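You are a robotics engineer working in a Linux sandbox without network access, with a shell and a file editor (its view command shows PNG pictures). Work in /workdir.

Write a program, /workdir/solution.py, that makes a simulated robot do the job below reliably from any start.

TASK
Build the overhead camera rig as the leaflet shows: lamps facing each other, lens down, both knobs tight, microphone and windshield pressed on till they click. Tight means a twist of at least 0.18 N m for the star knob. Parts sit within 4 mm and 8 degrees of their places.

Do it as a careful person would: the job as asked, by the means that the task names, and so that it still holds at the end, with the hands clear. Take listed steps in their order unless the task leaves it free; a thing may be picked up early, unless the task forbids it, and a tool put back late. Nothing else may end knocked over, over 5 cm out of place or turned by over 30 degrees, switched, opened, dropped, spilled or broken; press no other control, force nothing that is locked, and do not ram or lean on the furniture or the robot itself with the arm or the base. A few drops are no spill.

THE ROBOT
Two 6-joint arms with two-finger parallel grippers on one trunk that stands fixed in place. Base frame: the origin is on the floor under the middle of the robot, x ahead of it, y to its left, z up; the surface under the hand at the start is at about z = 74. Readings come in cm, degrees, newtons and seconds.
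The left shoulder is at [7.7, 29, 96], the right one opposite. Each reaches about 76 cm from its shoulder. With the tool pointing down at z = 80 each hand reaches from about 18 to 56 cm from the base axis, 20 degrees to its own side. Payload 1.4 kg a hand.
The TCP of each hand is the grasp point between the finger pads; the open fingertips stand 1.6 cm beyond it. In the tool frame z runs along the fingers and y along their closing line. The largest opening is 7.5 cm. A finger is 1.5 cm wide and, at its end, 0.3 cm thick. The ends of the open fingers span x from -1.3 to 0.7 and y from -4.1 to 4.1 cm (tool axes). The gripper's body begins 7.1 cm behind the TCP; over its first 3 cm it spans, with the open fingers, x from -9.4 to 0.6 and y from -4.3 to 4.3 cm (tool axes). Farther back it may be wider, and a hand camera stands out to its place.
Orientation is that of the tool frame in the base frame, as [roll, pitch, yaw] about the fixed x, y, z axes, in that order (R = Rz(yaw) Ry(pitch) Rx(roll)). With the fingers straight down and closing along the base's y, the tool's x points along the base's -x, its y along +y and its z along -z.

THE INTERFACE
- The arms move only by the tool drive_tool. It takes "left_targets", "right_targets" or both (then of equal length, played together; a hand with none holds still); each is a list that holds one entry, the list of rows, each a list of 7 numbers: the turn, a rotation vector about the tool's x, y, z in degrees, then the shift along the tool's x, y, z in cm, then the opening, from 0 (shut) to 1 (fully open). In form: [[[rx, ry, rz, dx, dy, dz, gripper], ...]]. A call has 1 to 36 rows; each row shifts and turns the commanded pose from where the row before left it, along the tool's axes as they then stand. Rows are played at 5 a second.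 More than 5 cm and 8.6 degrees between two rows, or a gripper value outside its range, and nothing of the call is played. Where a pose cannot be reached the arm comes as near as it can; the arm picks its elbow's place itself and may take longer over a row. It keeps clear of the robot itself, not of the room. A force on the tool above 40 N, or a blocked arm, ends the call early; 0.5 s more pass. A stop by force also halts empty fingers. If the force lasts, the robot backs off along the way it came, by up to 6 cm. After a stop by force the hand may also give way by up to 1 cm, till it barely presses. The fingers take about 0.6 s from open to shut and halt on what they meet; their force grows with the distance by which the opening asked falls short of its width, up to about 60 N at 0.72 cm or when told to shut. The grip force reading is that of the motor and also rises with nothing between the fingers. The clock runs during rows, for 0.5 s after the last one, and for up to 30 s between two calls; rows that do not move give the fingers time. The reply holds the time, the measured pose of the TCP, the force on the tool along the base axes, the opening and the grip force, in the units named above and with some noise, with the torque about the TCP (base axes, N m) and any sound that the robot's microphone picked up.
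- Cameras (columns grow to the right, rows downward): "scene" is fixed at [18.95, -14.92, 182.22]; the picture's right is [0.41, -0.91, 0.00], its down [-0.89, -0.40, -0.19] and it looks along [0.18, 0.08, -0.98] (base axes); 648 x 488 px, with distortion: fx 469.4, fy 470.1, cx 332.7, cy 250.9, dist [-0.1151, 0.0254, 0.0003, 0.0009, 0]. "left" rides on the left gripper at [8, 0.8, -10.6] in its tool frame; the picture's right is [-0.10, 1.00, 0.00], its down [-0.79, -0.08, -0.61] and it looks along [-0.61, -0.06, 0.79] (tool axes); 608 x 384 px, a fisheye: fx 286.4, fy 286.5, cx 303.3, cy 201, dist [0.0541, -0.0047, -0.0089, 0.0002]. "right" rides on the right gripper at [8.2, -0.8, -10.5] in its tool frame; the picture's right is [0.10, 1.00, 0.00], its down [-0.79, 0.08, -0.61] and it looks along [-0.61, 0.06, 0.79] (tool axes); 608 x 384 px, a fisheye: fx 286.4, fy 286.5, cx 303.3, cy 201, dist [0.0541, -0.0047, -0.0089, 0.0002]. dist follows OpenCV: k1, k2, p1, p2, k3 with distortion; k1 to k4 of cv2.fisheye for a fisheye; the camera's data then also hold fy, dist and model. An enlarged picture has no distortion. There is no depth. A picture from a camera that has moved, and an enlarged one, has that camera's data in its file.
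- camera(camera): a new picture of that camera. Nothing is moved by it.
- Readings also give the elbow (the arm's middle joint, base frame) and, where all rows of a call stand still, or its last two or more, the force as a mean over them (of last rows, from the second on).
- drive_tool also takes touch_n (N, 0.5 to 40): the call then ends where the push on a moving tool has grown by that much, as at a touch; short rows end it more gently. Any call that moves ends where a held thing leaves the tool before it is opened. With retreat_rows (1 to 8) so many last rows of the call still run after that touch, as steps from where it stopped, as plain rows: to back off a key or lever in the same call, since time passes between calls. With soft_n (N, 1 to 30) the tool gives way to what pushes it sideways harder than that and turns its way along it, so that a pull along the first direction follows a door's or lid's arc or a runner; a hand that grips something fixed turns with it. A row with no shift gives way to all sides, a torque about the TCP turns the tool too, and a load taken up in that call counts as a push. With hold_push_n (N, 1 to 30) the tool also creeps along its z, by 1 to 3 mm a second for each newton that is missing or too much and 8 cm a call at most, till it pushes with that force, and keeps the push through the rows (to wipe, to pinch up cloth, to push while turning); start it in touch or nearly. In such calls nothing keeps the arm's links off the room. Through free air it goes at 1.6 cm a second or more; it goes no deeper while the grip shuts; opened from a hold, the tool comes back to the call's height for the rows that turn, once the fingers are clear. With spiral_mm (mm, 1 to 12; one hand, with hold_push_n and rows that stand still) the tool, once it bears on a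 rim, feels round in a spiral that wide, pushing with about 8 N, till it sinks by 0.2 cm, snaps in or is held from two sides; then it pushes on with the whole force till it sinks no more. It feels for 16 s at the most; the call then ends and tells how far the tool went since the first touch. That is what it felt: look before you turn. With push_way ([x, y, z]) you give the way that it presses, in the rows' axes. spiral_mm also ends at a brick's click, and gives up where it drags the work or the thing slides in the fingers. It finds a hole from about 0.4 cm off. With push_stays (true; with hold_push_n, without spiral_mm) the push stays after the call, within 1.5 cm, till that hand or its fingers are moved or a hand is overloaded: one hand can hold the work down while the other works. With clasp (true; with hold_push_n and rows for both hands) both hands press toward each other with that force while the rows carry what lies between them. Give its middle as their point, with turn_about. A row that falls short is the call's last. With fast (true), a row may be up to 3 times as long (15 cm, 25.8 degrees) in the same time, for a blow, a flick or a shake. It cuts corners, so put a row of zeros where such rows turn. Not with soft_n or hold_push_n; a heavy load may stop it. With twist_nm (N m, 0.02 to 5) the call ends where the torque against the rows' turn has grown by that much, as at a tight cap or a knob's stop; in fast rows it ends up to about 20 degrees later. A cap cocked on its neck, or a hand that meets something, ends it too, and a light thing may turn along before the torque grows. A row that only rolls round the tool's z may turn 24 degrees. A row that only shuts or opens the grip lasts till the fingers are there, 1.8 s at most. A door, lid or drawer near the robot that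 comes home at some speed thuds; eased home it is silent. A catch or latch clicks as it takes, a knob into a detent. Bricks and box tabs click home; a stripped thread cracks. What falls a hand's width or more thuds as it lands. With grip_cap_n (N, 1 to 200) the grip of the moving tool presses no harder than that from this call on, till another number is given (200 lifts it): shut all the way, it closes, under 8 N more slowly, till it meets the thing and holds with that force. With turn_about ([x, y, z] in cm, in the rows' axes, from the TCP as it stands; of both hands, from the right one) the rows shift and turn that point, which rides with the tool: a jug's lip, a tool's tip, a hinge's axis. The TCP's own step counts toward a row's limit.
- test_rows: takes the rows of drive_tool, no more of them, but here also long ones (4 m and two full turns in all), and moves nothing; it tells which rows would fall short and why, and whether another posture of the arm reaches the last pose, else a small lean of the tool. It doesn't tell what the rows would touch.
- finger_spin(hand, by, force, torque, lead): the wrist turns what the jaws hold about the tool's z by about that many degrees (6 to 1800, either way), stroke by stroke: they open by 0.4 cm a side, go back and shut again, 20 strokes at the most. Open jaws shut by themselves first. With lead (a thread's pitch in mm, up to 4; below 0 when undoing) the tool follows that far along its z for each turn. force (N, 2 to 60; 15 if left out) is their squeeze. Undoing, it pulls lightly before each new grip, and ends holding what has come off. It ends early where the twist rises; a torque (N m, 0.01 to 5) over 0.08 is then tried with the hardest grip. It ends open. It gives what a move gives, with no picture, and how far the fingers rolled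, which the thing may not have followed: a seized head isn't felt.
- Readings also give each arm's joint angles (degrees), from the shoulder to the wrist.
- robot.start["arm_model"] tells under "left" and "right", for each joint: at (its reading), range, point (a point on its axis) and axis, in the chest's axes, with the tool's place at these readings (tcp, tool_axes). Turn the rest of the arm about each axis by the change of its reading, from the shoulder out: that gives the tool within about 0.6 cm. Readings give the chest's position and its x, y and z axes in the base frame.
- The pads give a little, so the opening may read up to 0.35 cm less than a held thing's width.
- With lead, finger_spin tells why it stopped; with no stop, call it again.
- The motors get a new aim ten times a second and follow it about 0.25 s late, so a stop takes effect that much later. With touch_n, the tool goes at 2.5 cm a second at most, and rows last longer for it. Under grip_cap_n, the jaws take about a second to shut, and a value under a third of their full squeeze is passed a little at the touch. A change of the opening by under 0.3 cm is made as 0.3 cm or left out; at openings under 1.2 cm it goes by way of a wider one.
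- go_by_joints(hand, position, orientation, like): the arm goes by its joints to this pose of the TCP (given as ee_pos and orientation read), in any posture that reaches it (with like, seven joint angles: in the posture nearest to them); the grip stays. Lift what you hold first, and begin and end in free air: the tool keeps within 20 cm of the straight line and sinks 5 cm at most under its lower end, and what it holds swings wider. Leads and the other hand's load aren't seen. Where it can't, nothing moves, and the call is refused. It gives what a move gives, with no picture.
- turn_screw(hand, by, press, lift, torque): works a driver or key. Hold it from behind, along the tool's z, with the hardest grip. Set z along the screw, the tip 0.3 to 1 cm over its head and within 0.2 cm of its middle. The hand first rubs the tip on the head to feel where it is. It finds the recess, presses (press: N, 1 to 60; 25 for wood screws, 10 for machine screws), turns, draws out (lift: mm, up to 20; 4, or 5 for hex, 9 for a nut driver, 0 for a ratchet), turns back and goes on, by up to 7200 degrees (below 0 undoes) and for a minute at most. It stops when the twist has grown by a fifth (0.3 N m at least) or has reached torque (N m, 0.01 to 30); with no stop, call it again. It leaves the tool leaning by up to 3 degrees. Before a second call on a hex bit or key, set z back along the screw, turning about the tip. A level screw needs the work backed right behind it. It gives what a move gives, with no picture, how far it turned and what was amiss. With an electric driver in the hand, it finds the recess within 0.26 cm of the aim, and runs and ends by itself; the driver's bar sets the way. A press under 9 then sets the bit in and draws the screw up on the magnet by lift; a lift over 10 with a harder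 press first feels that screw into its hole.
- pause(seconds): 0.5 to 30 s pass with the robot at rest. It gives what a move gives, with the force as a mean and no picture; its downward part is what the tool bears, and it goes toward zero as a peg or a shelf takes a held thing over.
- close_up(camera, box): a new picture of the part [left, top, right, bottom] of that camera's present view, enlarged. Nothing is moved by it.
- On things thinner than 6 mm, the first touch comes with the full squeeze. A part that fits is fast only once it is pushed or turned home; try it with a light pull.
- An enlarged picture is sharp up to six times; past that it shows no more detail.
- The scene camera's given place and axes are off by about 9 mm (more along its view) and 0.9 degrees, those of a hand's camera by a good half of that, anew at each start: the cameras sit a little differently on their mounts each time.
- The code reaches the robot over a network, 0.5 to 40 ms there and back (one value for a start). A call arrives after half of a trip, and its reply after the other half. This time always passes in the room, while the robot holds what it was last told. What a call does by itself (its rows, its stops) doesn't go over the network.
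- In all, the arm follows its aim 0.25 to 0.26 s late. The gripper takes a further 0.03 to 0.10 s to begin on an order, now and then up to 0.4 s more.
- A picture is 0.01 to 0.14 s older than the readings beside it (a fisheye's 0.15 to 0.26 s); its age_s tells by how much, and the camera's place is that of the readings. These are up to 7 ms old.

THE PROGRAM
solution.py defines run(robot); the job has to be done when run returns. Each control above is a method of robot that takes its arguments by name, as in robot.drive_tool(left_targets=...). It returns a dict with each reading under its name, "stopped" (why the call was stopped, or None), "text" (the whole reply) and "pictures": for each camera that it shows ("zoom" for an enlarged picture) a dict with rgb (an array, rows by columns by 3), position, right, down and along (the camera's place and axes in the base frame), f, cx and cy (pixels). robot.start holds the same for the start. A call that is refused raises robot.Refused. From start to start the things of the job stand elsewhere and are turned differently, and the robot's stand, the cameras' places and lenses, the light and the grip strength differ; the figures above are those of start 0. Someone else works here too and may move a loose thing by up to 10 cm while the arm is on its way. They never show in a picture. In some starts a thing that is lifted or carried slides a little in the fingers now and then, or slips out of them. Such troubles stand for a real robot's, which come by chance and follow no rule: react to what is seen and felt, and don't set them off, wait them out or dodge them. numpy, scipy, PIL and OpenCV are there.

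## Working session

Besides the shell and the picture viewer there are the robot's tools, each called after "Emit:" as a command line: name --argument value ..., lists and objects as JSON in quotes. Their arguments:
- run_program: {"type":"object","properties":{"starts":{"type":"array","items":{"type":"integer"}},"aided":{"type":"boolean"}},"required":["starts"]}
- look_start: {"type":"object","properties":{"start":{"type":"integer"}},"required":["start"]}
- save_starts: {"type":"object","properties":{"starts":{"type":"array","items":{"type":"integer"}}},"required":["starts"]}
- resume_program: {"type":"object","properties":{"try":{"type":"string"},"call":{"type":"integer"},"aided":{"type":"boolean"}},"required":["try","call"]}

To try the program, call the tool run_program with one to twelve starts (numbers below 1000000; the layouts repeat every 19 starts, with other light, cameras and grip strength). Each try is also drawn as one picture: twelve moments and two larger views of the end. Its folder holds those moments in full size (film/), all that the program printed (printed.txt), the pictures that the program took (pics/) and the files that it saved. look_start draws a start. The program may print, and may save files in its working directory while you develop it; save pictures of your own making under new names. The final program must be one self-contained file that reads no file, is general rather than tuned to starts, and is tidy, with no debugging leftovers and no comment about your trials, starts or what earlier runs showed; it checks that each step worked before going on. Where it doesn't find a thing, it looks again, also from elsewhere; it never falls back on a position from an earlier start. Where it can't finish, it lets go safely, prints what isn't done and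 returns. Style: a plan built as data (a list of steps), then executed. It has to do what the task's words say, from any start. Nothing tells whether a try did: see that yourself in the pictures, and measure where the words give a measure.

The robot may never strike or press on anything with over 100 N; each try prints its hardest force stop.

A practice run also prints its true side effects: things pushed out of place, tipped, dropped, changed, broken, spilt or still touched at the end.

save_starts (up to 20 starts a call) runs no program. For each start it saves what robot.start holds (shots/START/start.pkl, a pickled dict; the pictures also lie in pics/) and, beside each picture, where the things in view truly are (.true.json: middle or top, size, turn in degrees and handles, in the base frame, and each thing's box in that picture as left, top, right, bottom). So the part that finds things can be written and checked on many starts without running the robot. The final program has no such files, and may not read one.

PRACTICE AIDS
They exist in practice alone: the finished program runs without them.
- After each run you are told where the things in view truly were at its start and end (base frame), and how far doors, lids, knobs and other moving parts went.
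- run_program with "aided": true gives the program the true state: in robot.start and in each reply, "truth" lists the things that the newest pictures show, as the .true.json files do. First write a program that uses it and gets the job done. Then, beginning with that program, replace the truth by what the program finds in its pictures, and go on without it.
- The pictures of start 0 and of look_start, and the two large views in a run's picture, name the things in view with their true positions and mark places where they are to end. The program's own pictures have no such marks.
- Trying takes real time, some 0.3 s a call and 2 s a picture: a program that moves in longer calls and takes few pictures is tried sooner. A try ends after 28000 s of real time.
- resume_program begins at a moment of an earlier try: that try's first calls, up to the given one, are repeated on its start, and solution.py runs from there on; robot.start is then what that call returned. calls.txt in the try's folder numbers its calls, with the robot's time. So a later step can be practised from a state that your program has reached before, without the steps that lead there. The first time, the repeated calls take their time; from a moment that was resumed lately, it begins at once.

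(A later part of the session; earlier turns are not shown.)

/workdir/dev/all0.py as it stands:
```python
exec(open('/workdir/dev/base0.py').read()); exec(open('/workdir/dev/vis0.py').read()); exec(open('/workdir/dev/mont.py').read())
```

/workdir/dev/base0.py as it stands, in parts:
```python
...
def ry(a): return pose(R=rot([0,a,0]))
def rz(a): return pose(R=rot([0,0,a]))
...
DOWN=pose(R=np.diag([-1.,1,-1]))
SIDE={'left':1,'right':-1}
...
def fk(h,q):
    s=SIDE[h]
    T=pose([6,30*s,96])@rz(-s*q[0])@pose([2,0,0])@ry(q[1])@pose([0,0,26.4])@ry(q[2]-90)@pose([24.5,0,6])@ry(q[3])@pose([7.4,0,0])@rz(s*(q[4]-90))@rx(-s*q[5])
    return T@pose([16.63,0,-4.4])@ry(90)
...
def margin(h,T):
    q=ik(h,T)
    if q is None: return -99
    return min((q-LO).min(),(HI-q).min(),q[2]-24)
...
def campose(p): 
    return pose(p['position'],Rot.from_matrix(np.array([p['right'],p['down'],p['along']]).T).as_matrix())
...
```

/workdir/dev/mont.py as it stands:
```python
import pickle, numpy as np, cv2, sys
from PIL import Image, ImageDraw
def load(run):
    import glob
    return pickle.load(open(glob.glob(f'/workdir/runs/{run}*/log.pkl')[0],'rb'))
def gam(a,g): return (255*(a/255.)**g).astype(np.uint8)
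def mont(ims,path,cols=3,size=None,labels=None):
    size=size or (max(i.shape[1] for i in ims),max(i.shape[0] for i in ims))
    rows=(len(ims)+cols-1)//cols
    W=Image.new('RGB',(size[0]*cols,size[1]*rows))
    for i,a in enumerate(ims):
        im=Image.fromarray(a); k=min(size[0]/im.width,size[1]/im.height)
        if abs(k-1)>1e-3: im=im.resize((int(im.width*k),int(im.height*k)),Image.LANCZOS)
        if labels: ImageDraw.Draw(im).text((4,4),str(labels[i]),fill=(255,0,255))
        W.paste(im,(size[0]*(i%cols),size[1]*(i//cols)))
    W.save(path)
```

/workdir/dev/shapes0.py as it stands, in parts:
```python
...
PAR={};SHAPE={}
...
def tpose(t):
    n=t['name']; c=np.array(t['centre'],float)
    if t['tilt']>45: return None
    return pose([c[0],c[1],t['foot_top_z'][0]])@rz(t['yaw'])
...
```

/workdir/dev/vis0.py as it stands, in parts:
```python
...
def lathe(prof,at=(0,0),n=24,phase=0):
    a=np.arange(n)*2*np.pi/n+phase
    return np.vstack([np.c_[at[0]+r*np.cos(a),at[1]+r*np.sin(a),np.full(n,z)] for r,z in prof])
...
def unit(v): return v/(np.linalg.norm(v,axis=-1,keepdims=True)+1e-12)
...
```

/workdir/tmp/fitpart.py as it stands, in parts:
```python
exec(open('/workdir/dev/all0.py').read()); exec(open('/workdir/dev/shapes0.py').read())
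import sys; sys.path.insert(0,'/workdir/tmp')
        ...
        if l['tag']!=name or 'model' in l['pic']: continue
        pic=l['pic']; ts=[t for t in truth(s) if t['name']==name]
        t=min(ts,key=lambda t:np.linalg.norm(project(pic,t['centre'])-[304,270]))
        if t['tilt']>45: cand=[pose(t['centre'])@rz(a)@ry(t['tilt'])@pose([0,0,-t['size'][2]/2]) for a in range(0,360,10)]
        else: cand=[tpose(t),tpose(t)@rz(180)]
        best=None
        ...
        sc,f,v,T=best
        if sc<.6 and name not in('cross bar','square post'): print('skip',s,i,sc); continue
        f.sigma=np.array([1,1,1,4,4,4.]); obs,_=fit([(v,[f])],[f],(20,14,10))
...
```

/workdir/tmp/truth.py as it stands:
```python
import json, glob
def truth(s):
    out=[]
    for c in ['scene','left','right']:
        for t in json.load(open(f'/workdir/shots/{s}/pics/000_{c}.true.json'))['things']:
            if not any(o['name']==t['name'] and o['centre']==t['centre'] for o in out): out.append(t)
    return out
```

View /workdir/tmp/a.png

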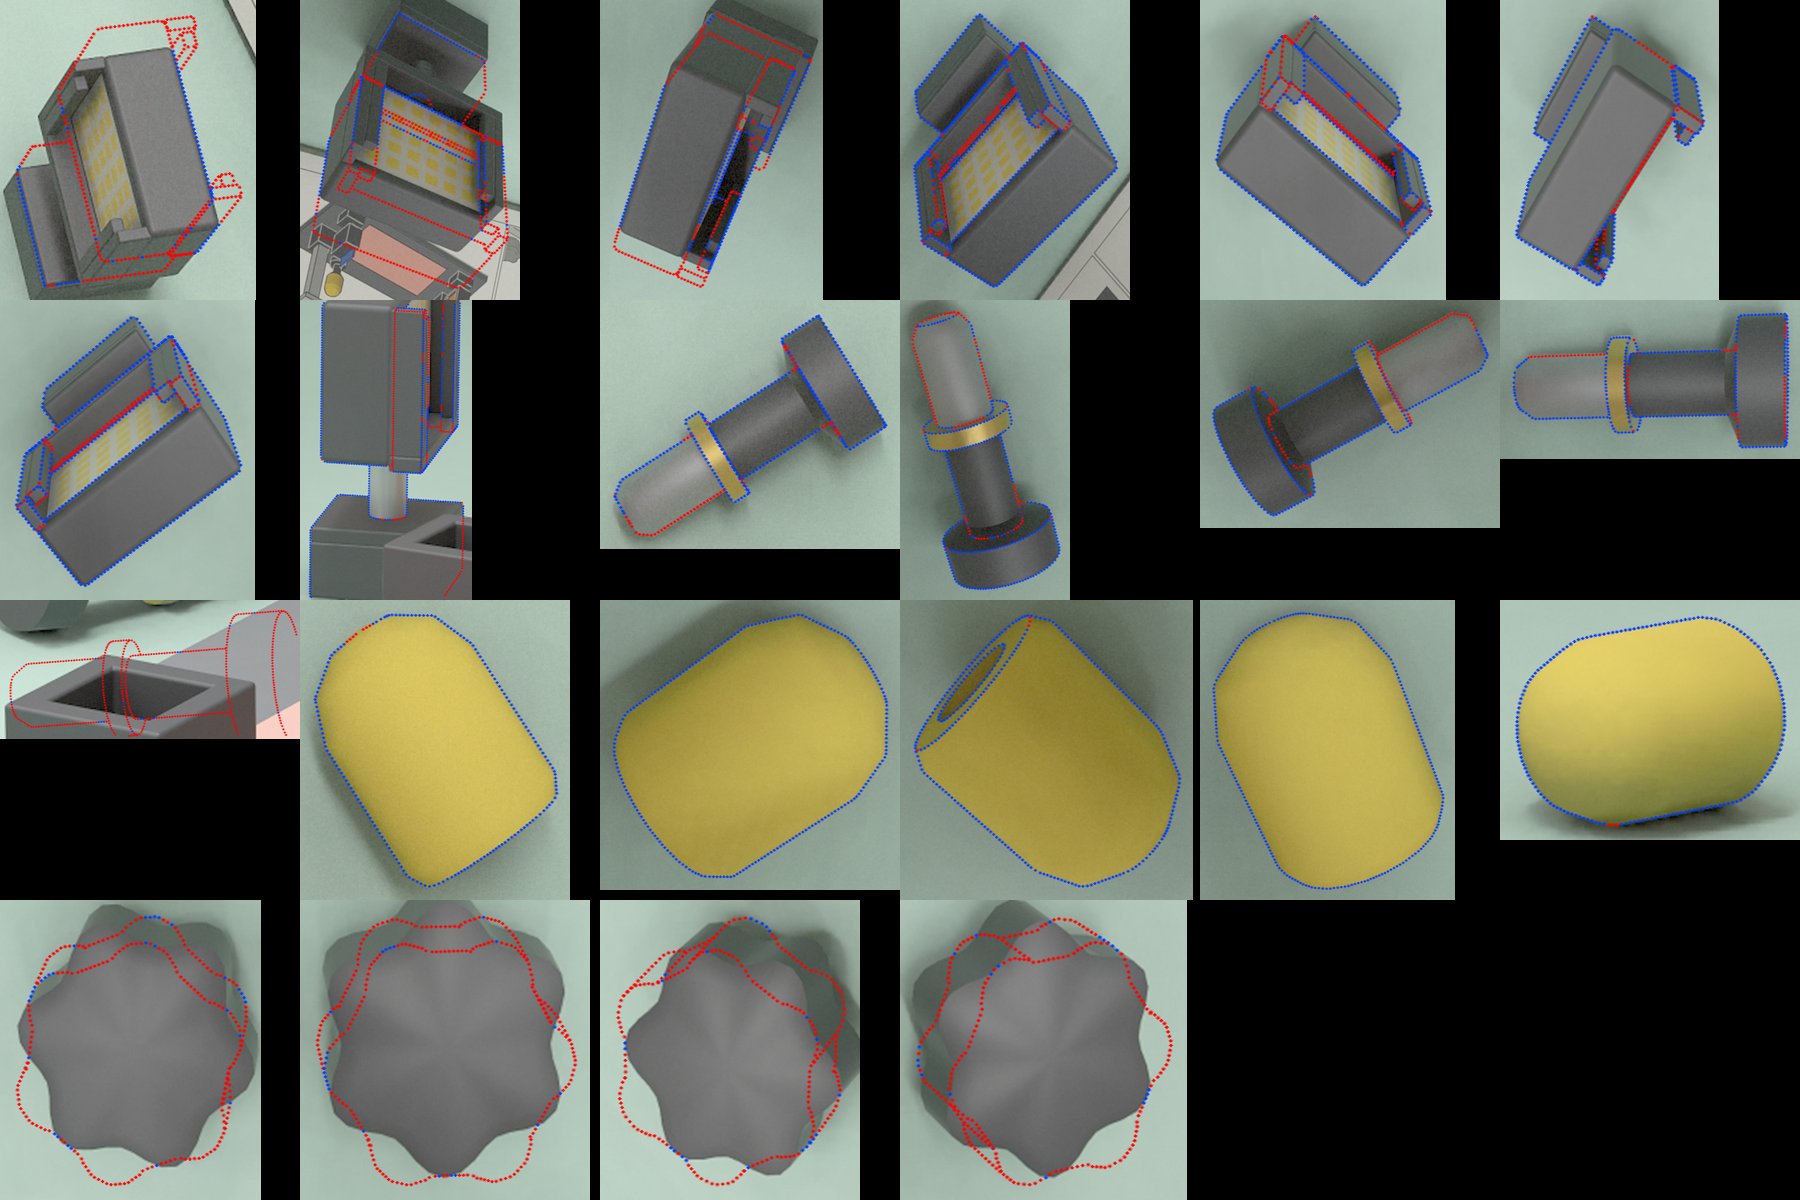

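```bash
cd /workdir && python3 - <<'EOF'
s=open('tmp/fitpart.py').read()
s=s.replace("else: cand=[tpose(t),tpose(t)@rz(180)]","else: cand=[tpose(t)@rz({'video lamp':180,'star knob':30}.get(name,0))]")
s=s.replace("        pic=l['pic']; ts","        if (s,i) in [(8,22),(7,20),(7,22),(8,18),(8,17)]: continue\n        pic=l['pic']; ts")
s=s.replace("if sc<.6 and","if sc<.4 and")
open('tmp/fitpart.py','w').write(s)
s=open('dev/shapes0.py').read()
s+='''
PAR['video lamp'].update(fz=1.9,sr=.5,y0=-1.25,y1=.6,hz=3.8,wx=2.2,wy=1.4,wz0=3.65,lx=1.85,ly=1.12,lz=7.65,fl=3.95,ex=2.2,e0=4.2,e1=7.7)
PAR['microphone']=dict(fr=1.4,fz=1.0,cr=1.,cz=1.3,sr=.7,r0=3.4,r1=3.8,rr=1.03,hr=.7,hz=5.7,tr=.48)
SHAPE['microphone']=lambda p:[(lathe([(p['fr'],0),(p['fr'],p['fz'])]),'black'),(lathe([(p['cr'],p['fz']),(p['sr'],p['cz'])]),'black'),(lathe([(p['sr'],p['fz']),(p['sr'],p['r0'])]),'black'),(lathe([(p['rr'],p['r0']),(p['rr'],p['r1'])]),'brass'),(lathe([(p['hr'],p['r1']),(p['hr'],p['hz']),(p['tr'],6)]),'grey')]
PAR['star knob']=dict(hr=.9,z0=.7,z1=1.8,lc=1.6,r1=1.53,a1=9,cr=1.3)
def knob_s(p):
    out=[(lathe([(p['hr'],0),(p['hr'],p['z0'])],n=16),'black')]
    for a in np.arange(3)*60:
        pts=[(r*np.cos(np.radians(a+b+c)),r*np.sin(np.radians(a+b+c)),z) for r,b in[(p['lc'],0),(p['r1'],p['a1']),(p['r1'],-p['a1']),(p['cr'],27),(p['cr'],-27)] for c in(0,180) for z in(p['z0'],p['z1'])]
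        out.append((np.array(pts),'black'))
    return out
SHAPE['star knob']=knob_s
'''
open('dev/shapes0.py','w').write(s)
EOF
python3 tmp/fitpart.py 'video lamp' hw,top; python3 tmp/fitpart.py microphone fr;  python3 tmp/fitpart.py 'star knob' lc,a1;  python3 tmp/fitpart.py 'little camera' x,top; python3 tmp/fitpart.py 'camera cradle' x,wc; python3 tmp/fitpart.py 'cross bar' l,fz; python3 - <<'EOF'
import sys; sys.path.insert(0,'/workdir/dev')
from mont import *
ims=sum([pickle.load(open(f'/workdir/tmp/ims_{n}.pkl','rb'))[k] for n,k in [('lamp',slice(0,4)),('knob',slice(-4,None)),('camera',slice(-4,None)),('cradle',slice(0,4)),('bar',slice(0,4))]],[])
mont(ims,'/workdir/tmp/a.png',5,(320,320))
EOF
```

```text
7 2 0.50 180 | 7 5 0.74 180 | 7 23 0.78 180 | 7 44 0.81 180 | 7 46 0.65 180 | 7 47 0.79 180 | 8 11 0.46 -180 | 8 15 0.81 180 | 
video lamp {'fx': 3.4, 'fy': 3.39, 'fz': 1.87, 'sr': 0.51, 'hw': 5.0, 'y0': -1.28, 'y1': 0.61, 'hz': 3.82, 'top': 8.0, 'wx': 2.15, 'wy': 1.34, 'wz0': 3.71, 'wz1': 7.92, 'lx': 1.77, 'ly': 1.04, 'lz': 7.62, 'fl': 4.18, 'ex': 2.12, 'e0': 4.3, 'e1': 7.68}
[0.2  0.55 1.08]
7 12 0.82 177 | 7 32 0.78 177 | 7 34 0.82 177 | 7 35 0.79 177 | 
microphone {'fr': 1.4, 'fz': 1.0, 'cr': 1.37, 'cz': 1.3, 'sr': 0.69, 'r0': 3.39, 'r1': 3.8, 'rr': 1.03, 'hr': 0.68, 'hz': 5.71, 'tr': 0.48}
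[0.14 0.29 0.77]
7 10 0.75 30 | 7 11 0.80 30 | 7 56 0.87 30 | 7 58 0.90 30 | 7 59 0.89 30 | 7 60 0.80 30 | 7 61 0.80 30 | 8 20 0.56 30 | 8 21 0.49 30 | 
star knob {'hr': 0.88, 'z0': 0.67, 'z1': 1.73, 'lc': 1.6, 'r1': 1.54, 'a1': 9.0, 'cr': 1.29}
[0.23 0.57 1.1 ]
7 9 0.83 0 | 7 52 0.93 0 | 7 54 0.88 0 | 7 55 0.94 0 | 8 19 0.62 0 | 
little camera {'x': 5.8, 'y': 4.0, 'z0': 0.98, 'r': 0.39, 'sx': 4.4, 'sy': 3.0, 'lr': 1.22, 'lx': 0.0, 'top': 3.78}
[0.09 0.18 0.31]
7 8 0.90 0 | 7 28 0.88 0 | 7 30 0.86 0 | 7 31 0.88 0 | 
camera cradle {'x': 6.7, 'y': 4.91, 'ix': 5.99, 'iy': 4.24, 'z0': 1.01, 'z1': 1.4, 'wx': 2.74, 'wy': 2.74, 'wc': 0.0, 'bx': 4.0, 'by': 3.4}
[0.29 0.8  1.35]
7 7 0.84 0 | 7 24 0.59 0 | 7 26 0.65 0 | 7 27 0.69 0 | 
cross bar {'w': 2.53, 'z0': 0.9, 'z1': 0.98, 'fx': 7.05, 'fy': 5.49, 'fz': 1.0, 'wx': 4.79, 'wy': 3.59, 'hx': 13.04, 'hr': 0.38, 'l': 14.6}
[0.09 0.23 0.87]
```

View /workdir/tmp/a.png

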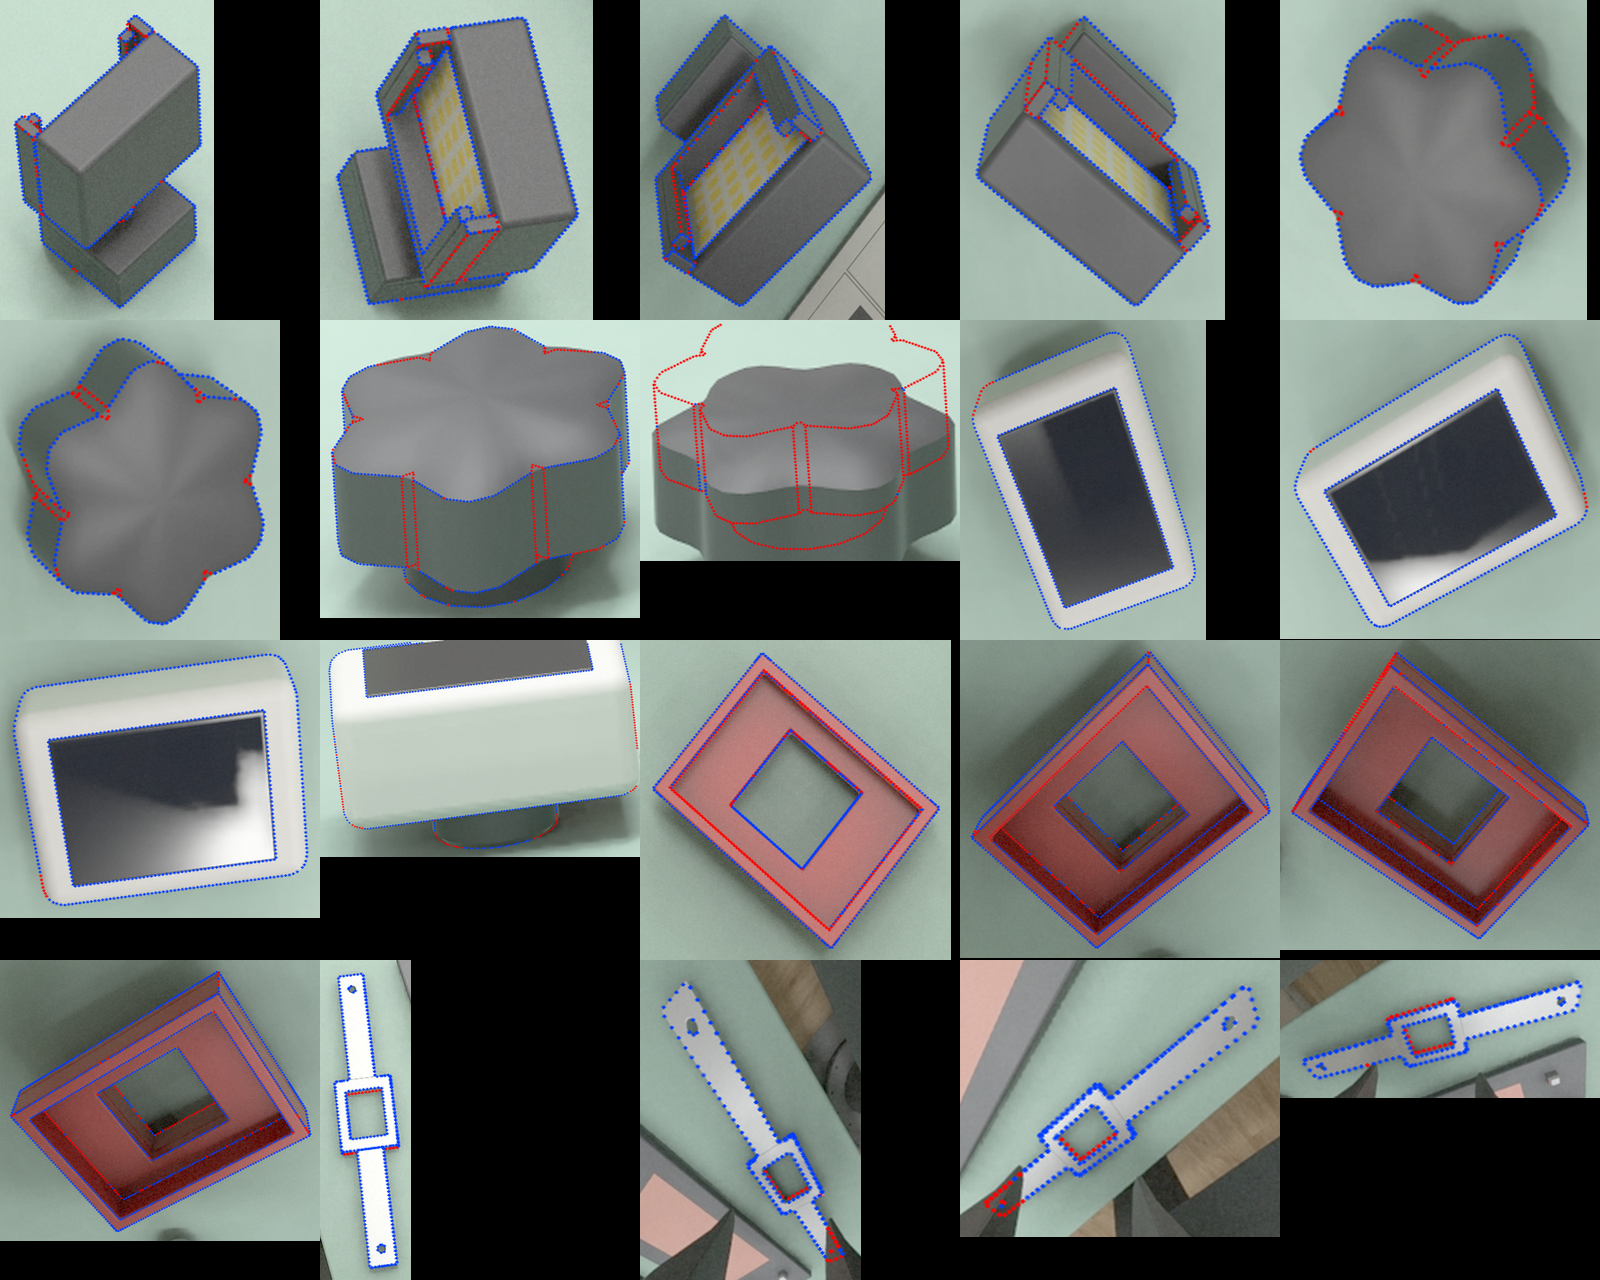

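```bash
cd /workdir
cat > tmp/reach.py <<'EOF'
exec(open('/workdir/dev/base0.py').read())
def rng(l):
    out=[];
    for a in l:
        if out and a-out[-1][1]<=5: out[-1][1]=a
        else: out.append([a,a])
    return ' '.join(f'{a}..{b}' for a,b in out) or '-'
for bx,by in [(41.5,-11),(41.5,4),(46.5,-1),(46.5,-6),(46.5,-11),(46.5,-21),(51.5,-6),(56.5,-11)]:
    print('base',bx,by)
    for h in SIDE:
        s=[]
        for roll in [0,5,10,15]:
            for yaw in [90,-90]:
                ok=[t for t in range(-60,41,5) if all(margin(h,pose([bx+1.94,by,z])@ry(-roll)@rz(yaw)@ry(t)@DOWN)>2 for z in(92,94.5))]
                if ok: s.append(f'roll{roll} yaw{yaw}: {rng(ok)}')
            if s: break
        print('   bar',h,s)
    for y in(13,-13):
        for h in SIDE:
            p=np.array([bx+1.94,by+y,93.5]); a=np.degrees(np.arctan2(p[1]-30*SIDE[h],p[0]-6))
            r={t:len([w for w in range(-120,121,5) if margin(h,pose(p)@rz(a+w)@ry(-t)@DOWN)>2])*5 for t in(0,15,30,45,55)}
            if max(r.values())>60: print('   knob',y,h,r)
EOF
python3 tmp/reach.py
```

```text
base 41.5 -11
   bar left ['roll0 yaw-90: -60..-35']
   bar right ['roll0 yaw90: -60..5', 'roll0 yaw-90: -10..40']
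   knob 13 left {0: 60, 15: 175, 30: 175, 45: 165, 55: 165}
   knob 13 right {0: 0, 15: 115, 30: 155, 45: 155, 55: 155}
   knob -13 left {0: 0, 15: 0, 30: 0, 45: 0, 55: 65}
   knob -13 right {0: 245, 15: 235, 30: 215, 45: 185, 55: 175}
base 41.5 4
   bar left ['roll0 yaw90: 15..40', 'roll0 yaw-90: -60..-10']
   bar right ['roll0 yaw90: -60..-20']
   knob 13 left {0: 245, 15: 235, 30: 205, 45: 185, 55: 175}
   knob 13 right {0: 0, 15: 0, 30: 0, 45: 85, 55: 105}
   knob -13 left {0: 0, 15: 0, 30: 95, 45: 135, 55: 145}
   knob -13 right {0: 190, 15: 225, 30: 195, 45: 175, 55: 165}
base 46.5 -1
   bar left ['roll0 yaw-90: -60..-30']
   bar right ['roll0 yaw90: -60..-25', 'roll0 yaw-90: 20..40']
   knob 13 left {0: 80, 15: 185, 30: 175, 45: 165, 55: 165}
   knob 13 right {0: 0, 15: 0, 30: 0, 45: 85, 55: 115}
   knob -13 left {0: 0, 15: 0, 30: 0, 45: 75, 55: 105}
   knob -13 right {0: 100, 15: 195, 30: 175, 45: 175, 55: 165}
base 46.5 -6
   bar left ['roll0 yaw-90: -60..-40']
   bar right ['roll0 yaw90: -60..-20', 'roll0 yaw-90: 5..40']
   knob 13 left {0: 20, 15: 145, 30: 165, 45: 165, 55: 165}
   knob 13 right {0: 0, 15: 0, 30: 55, 45: 115, 55: 135}
   knob -13 left {0: 0, 15: 0, 30: 0, 45: 0, 55: 75}
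   knob -13 right {0: 150, 15: 215, 30: 185, 45: 175, 55: 165}
base 46.5 -11
   bar left ['roll0 yaw-90: -60..-50']
   bar right ['roll0 yaw90: -60..-10', 'roll0 yaw-90: 0..40']
   knob 13 left {0: 0, 15: 0, 30: 145, 45: 155, 55: 155}
   knob 13 right {0: 0, 15: 0, 30: 115, 45: 135, 55: 145}
   knob -13 right {0: 190, 15: 225, 30: 195, 45: 175, 55: 165}
base 46.5 -21
   bar left ['roll5 yaw-90: -60..-60']
   bar right ['roll0 yaw90: -60..5', 'roll0 yaw-90: -15..40']
   knob 13 left {0: 0, 15: 0, 30: 25, 45: 115, 55: 125}
   knob 13 right {0: 30, 15: 155, 30: 165, 45: 165, 55: 165}
   knob -13 right {0: 210, 15: 235, 30: 195, 45: 175, 55: 175}
base 51.5 -6
   bar left ['roll0 yaw-90: -60..-55']
   bar right ['roll0 yaw90: -60..-40', 'roll0 yaw-90: 20..40']
   knob 13 left {0: 0, 15: 0, 30: 115, 45: 145, 55: 145}
   knob 13 right {0: 0, 15: 0, 30: 0, 45: 85, 55: 105}
   knob -13 right {0: 10, 15: 135, 30: 155, 45: 165, 55: 155}
base 56.5 -11
   bar left []
   bar right ['roll5 yaw90: -60..-55', 'roll5 yaw-90: 40..40']
   knob 13 left {0: 0, 15: 0, 30: 0, 45: 95, 55: 115}
   knob 13 right {0: 0, 15: 0, 30: 0, 45: 65, 55: 105}
   knob -13 right {0: 0, 15: 0, 30: 115, 45: 145, 55: 145}
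```

```bash
cd /workdir && cat > tmp/tri.py <<'EOF'
exec(open('/workdir/dev/all0.py').read())
S={s:pickle.load(open(f'shots/{s}/start.pkl','rb'))['pictures']['scene'] for s in range(19)}
def tri(obs):
    A=np.zeros((3,3));b=np.zeros(3)
    for s,uv in obs:
        p=S[s]; K=np.array([[p['f'],0,p['cx']],[0,p['fy'],p['cy']],[0,0,1]])
        x=cv2.undistortPoints(np.array([[uv]],float),K,np.array(p['dist'],float))[0,0]
        T=campose(p); d=unit(T[:3,:3]@[x[0],x[1],1]); M=np.eye(3)-np.outer(d,d); A+=M; b+=M@T[:3,3]
    return np.linalg.solve(A,b)
print('front-left top',tri([(8,(336,405)),(6,(296,353)),(3,(381,340)),(4,(263,372)),(9,(354,390))]))
print('front-left bottom',tri([(8,(337,470)),(6,(296,392)),(3,(380,365)),(9,(356,408))]))
print('rear-left top',tri([(6,(494,387)),(3,(492,365)),(4,(334,430)),(0,(26,341))]))
print('front-right top',tri([(11,(526,119)),(14,(469,147)),(17,(520,116))]))
# leaflet, starts 0,7,14 share a stand
print('leaf TL',tri([(0,(314,2)),(7,(505,85)),(14,(80,210))]),'TR',tri([(0,(508,76)),(7,(610,258)),(14,(187,82))]))
print('leaf BL',tri([(0,(292,131)),(7,(422,163)),(14,(172,302))]),'BR',tri([(0,(453,184)),(7,(498,317)),(14,(256,174))]))
print('table far right corner',tri([(0,(622,161)),(14,(256,57))]),'near right',tri([(0,(541,428)),(14,(468,115))]))
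EOF
python3 tmp/tri.py
```

```text
front-left top [15.83 41.83 85.59]
front-left bottom [14.54 44.61 81.55]
rear-left top [-7.72 42.62 86.78]
front-right top [ 16.21 -51.23  79.33]
leaf TL [82.88 16.86 97.97] TR [ 83.67 -26.95  97.66]
leaf BL [66.51 16.62 71.16] BR [ 68.73 -27.8   70.05]
table far right corner [ 84.14 -60.12  82.77] near right [ 20.08 -63.41  79.63]
```

```bash
cd /workdir; ls; ls dev tmp runs; cat dev/base0.py
```

```text
dev
pics
runs
shots
solution.py
start0
tmp
dev:
all0.py
base0.py
exp1.py
exp2.py
mont.py
shapes0.py
vis0.py

runs:
002_start0
003_start0
004_start7
005_start8

tmp:
a.png
c5.pkl
dbg.py
fitarm.py
fitbase.py
fitfing.py
fitpart.py
ims_bar.pkl
ims_camera.pkl
ims_cradle.pkl
ims_knob.pkl
ims_lamp.pkl
ims_microphone.pkl
ims_windshield.pkl
kin0.py
m0.png
m12.png
m18.png
m6.png
reach.py
tri.py
truth.py
import numpy as np, cv2, pickle, time
from scipy.spatial.transform import Rotation as Rot
np.set_printoptions(precision=2,suppress=True,linewidth=170)

def pose(p=(0,0,0),R=None):
    T=np.eye(4); T[:3,3]=p
    if R is not None: T[:3,:3]=R
    return T
def rot(v): return cv2.Rodrigues(np.radians(np.asarray(v,float)))[0]
def rotvec(R): return Rot.from_matrix(R).as_rotvec(degrees=True)
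def rx(a): return pose(R=rot([a,0,0]))
def ry(a): return pose(R=rot([0,a,0]))
def rz(a): return pose(R=rot([0,0,a]))
def inv(T): return pose(-T[:3,:3].T@T[:3,3],T[:3,:3].T)
def apply(T,P): return np.asarray(P,float)@T[:3,:3].T+T[:3,3]
DOWN=pose(R=np.diag([-1.,1,-1]))
SIDE={'left':1,'right':-1}
LO=np.array([-148,-88,2,-88,2,-118.]);HI=np.array([173,118,175,88,178,118.])
def fk(h,q):
    s=SIDE[h]
    T=pose([6,30*s,96])@rz(-s*q[0])@pose([2,0,0])@ry(q[1])@pose([0,0,26.4])@ry(q[2]-90)@pose([24.5,0,6])@ry(q[3])@pose([7.4,0,0])@rz(s*(q[4]-90))@rx(-s*q[5])
    return T@pose([16.63,0,-4.4])@ry(90)
def ik(h,T):
    s=SIDE[h]
    W=apply(T,[-4.4,0,-16.63])-[6,30*s,96]
    a=np.degrees(np.arctan2(W[1],W[0]))
    R=rot([0,0,-a])@T[:3,:3]@rot([0,-90,0])
    p,y,r=Rot.from_matrix(R).as_euler('YZX',degrees=True)
    if p<-60: p+=360
    u=np.hypot(W[0],W[1])-2-7.4*np.cos(np.radians(p)); v=W[2]+7.4*np.sin(np.radians(p))
    L1,L2=26.4,np.hypot(24.5,6); d2=u*u+v*v
    c=(d2-L1*L1-L2*L2)/(2*L1*L2)
    if abs(c)>1: return None
    e=np.arccos(c)
    q1=np.degrees(np.arctan2(u,v)-np.arctan2(L2*np.sin(e),L1+L2*np.cos(e)))
    q2=np.degrees(e+np.arctan2(6,24.5))
    return np.array([-s*a,q1,q2,p-q1-(q2-90),90+s*y,-s*r])
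def margin(h,T):
    q=ik(h,T)
    if q is None: return -99
    return min((q-LO).min(),(HI-q).min(),q[2]-24)
def tool(r,h): return pose(r[h+'_ee_pos'],Rot.from_euler('xyz',r[h+'_orientation'],degrees=True).as_matrix())
def joints(r,h): return np.delete(np.array(r[h+'_joint angles']),2)
def campose(p): 
    return pose(p['position'],Rot.from_matrix(np.array([p['right'],p['down'],p['along']]).T).as_matrix())
def project(p,P,T=None):
    X=apply(inv(campose(p) if T is None else T),np.atleast_2d(P))
    x=X[:,:2]/X[:,2:]
    m=p.get('model')
    if m=='fisheye':
        r=np.linalg.norm(X[:,:2],axis=1)+1e-12; th=np.arctan2(r,X[:,2]); k=p['dist']
        x=X[:,:2]*(th*(1+k[0]*th**2+k[1]*th**4+k[2]*th**6+k[3]*th**8)/r)[:,None]
    elif m=='radial':
        k=p['dist']; r2=(x*x).sum(1); g=1+k[0]*r2+k[1]*r2**2+k[4]*r2**3
        x=np.c_[x[:,0]*g+2*k[2]*x[:,0]*x[:,1]+k[3]*(r2+2*x[:,0]**2),x[:,1]*g+k[2]*(r2+2*x[:,1]**2)+2*k[3]*x[:,0]*x[:,1]]
    return x*[p['f'],p.get('fy',p['f'])]+[p['cx'],p['cy']]
class Bot:
    def __init__(s,robot):
        s.robot=robot; s.r=robot.start; s.grip={'left':1,'right':1}; s.log=[]
        s.lens=robot.start['pictures']
        s.mount={h:inv(tool(s.r,h))@campose(s.lens[h]) for h in SIDE}
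    def T(s,h): return tool(s.r,h)
    def rows(s,h,path,**kw):
        cur=s.T(h); rows=[]
        for T in path:
            D=inv(cur)@T; rows.append([*rotvec(D[:3,:3]),*D[:3,3],s.grip[h]]); cur=T
        for i in range(0,len(rows),36):
            s.r=s.robot.drive_tool(**{h+'_targets':[[[float(x) for x in r] for r in rows[i:i+36]]]},**kw)
            if s.r['stopped']: print('STOP',s.r['stopped']); break
        return s.r
    def line(s,h,T,step=3,**kw):
        A=s.T(h); w=rotvec(A[:3,:3].T@T[:3,:3]); n=int(max(np.linalg.norm(T[:3,3]-A[:3,3])/step,np.linalg.norm(w)/8))+1
        return s.rows(h,[pose(A[:3,3]+(T[:3,3]-A[:3,3])*t,A[:3,:3]@rot(w*t)) for t in np.arange(1,n+1)/n],**kw)
    def jmove(s,h,T):
        q0=ik(h,s.T(h)); q1=ik(h,T)
        n=1
        while True:
            P=[fk(h,q0+(q1-q0)*t) for t in np.arange(0,n+1)/n]
            D=[inv(a)@b for a,b in zip(P,P[1:])]
            if max(np.linalg.norm(d[:3,3]) for d in D)<4.5 and max(np.linalg.norm(rotvec(d[:3,:3])) for d in D)<8.3: break
            n+=1
        return s.rows(h,P[1:])
    def setgrip(s,h,g,**kw):
        s.grip[h]=g; s.r=s.robot.drive_tool(**{h+'_targets':[[[0,0,0,0,0,0,g]]]},**kw); return s.r
    def rec(s,p,tag,cam):
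        s.log.append(dict(tag=tag,cam=cam,pic=p,r={k:v for k,v in s.r.items() if k not in('pictures','arm_model')}))
        return p
    def shot(s,c,tag=''): return s.rec(s.robot.camera(camera=c)['pictures'][c],tag,c)
    def zoom(s,c,P,tag='',pad=5):
        T=None if c=='scene' else s.T(c)@s.mount[c]
        uv=project(s.lens[c],P,T); H,W=s.lens[c]['rgb'].shape[:2]
        a=np.maximum(uv.min(0)-pad,0); b=np.minimum(uv.max(0)+pad,[W,H])
        return s.rec(s.robot.close_up(camera=c,box=[int(a[0]),int(a[1]),int(b[0]),int(b[1])])['pictures']['zoom'],tag,c)
    def save(s): pickle.dump(s.log,open('log.pkl','wb'))
def cube(c,r): return np.array(c)+r*np.array([[i,j,k] for i in(-1,1) for j in(-1,1) for k in(-1,1)])
def best_pose(h,p,yaw_rel=0,pitches=range(0,-61,-5),off=(0,0,0)):
    a=np.degrees(np.arctan2(p[1]-30*SIDE[h],p[0]-6))
    for pit in pitches:
        T=pose(p)@rz(a)@ry(pit)@rz(yaw_rel)@DOWN@pose(-np.array(off,float))
        if margin(h,T)>3: return T
```

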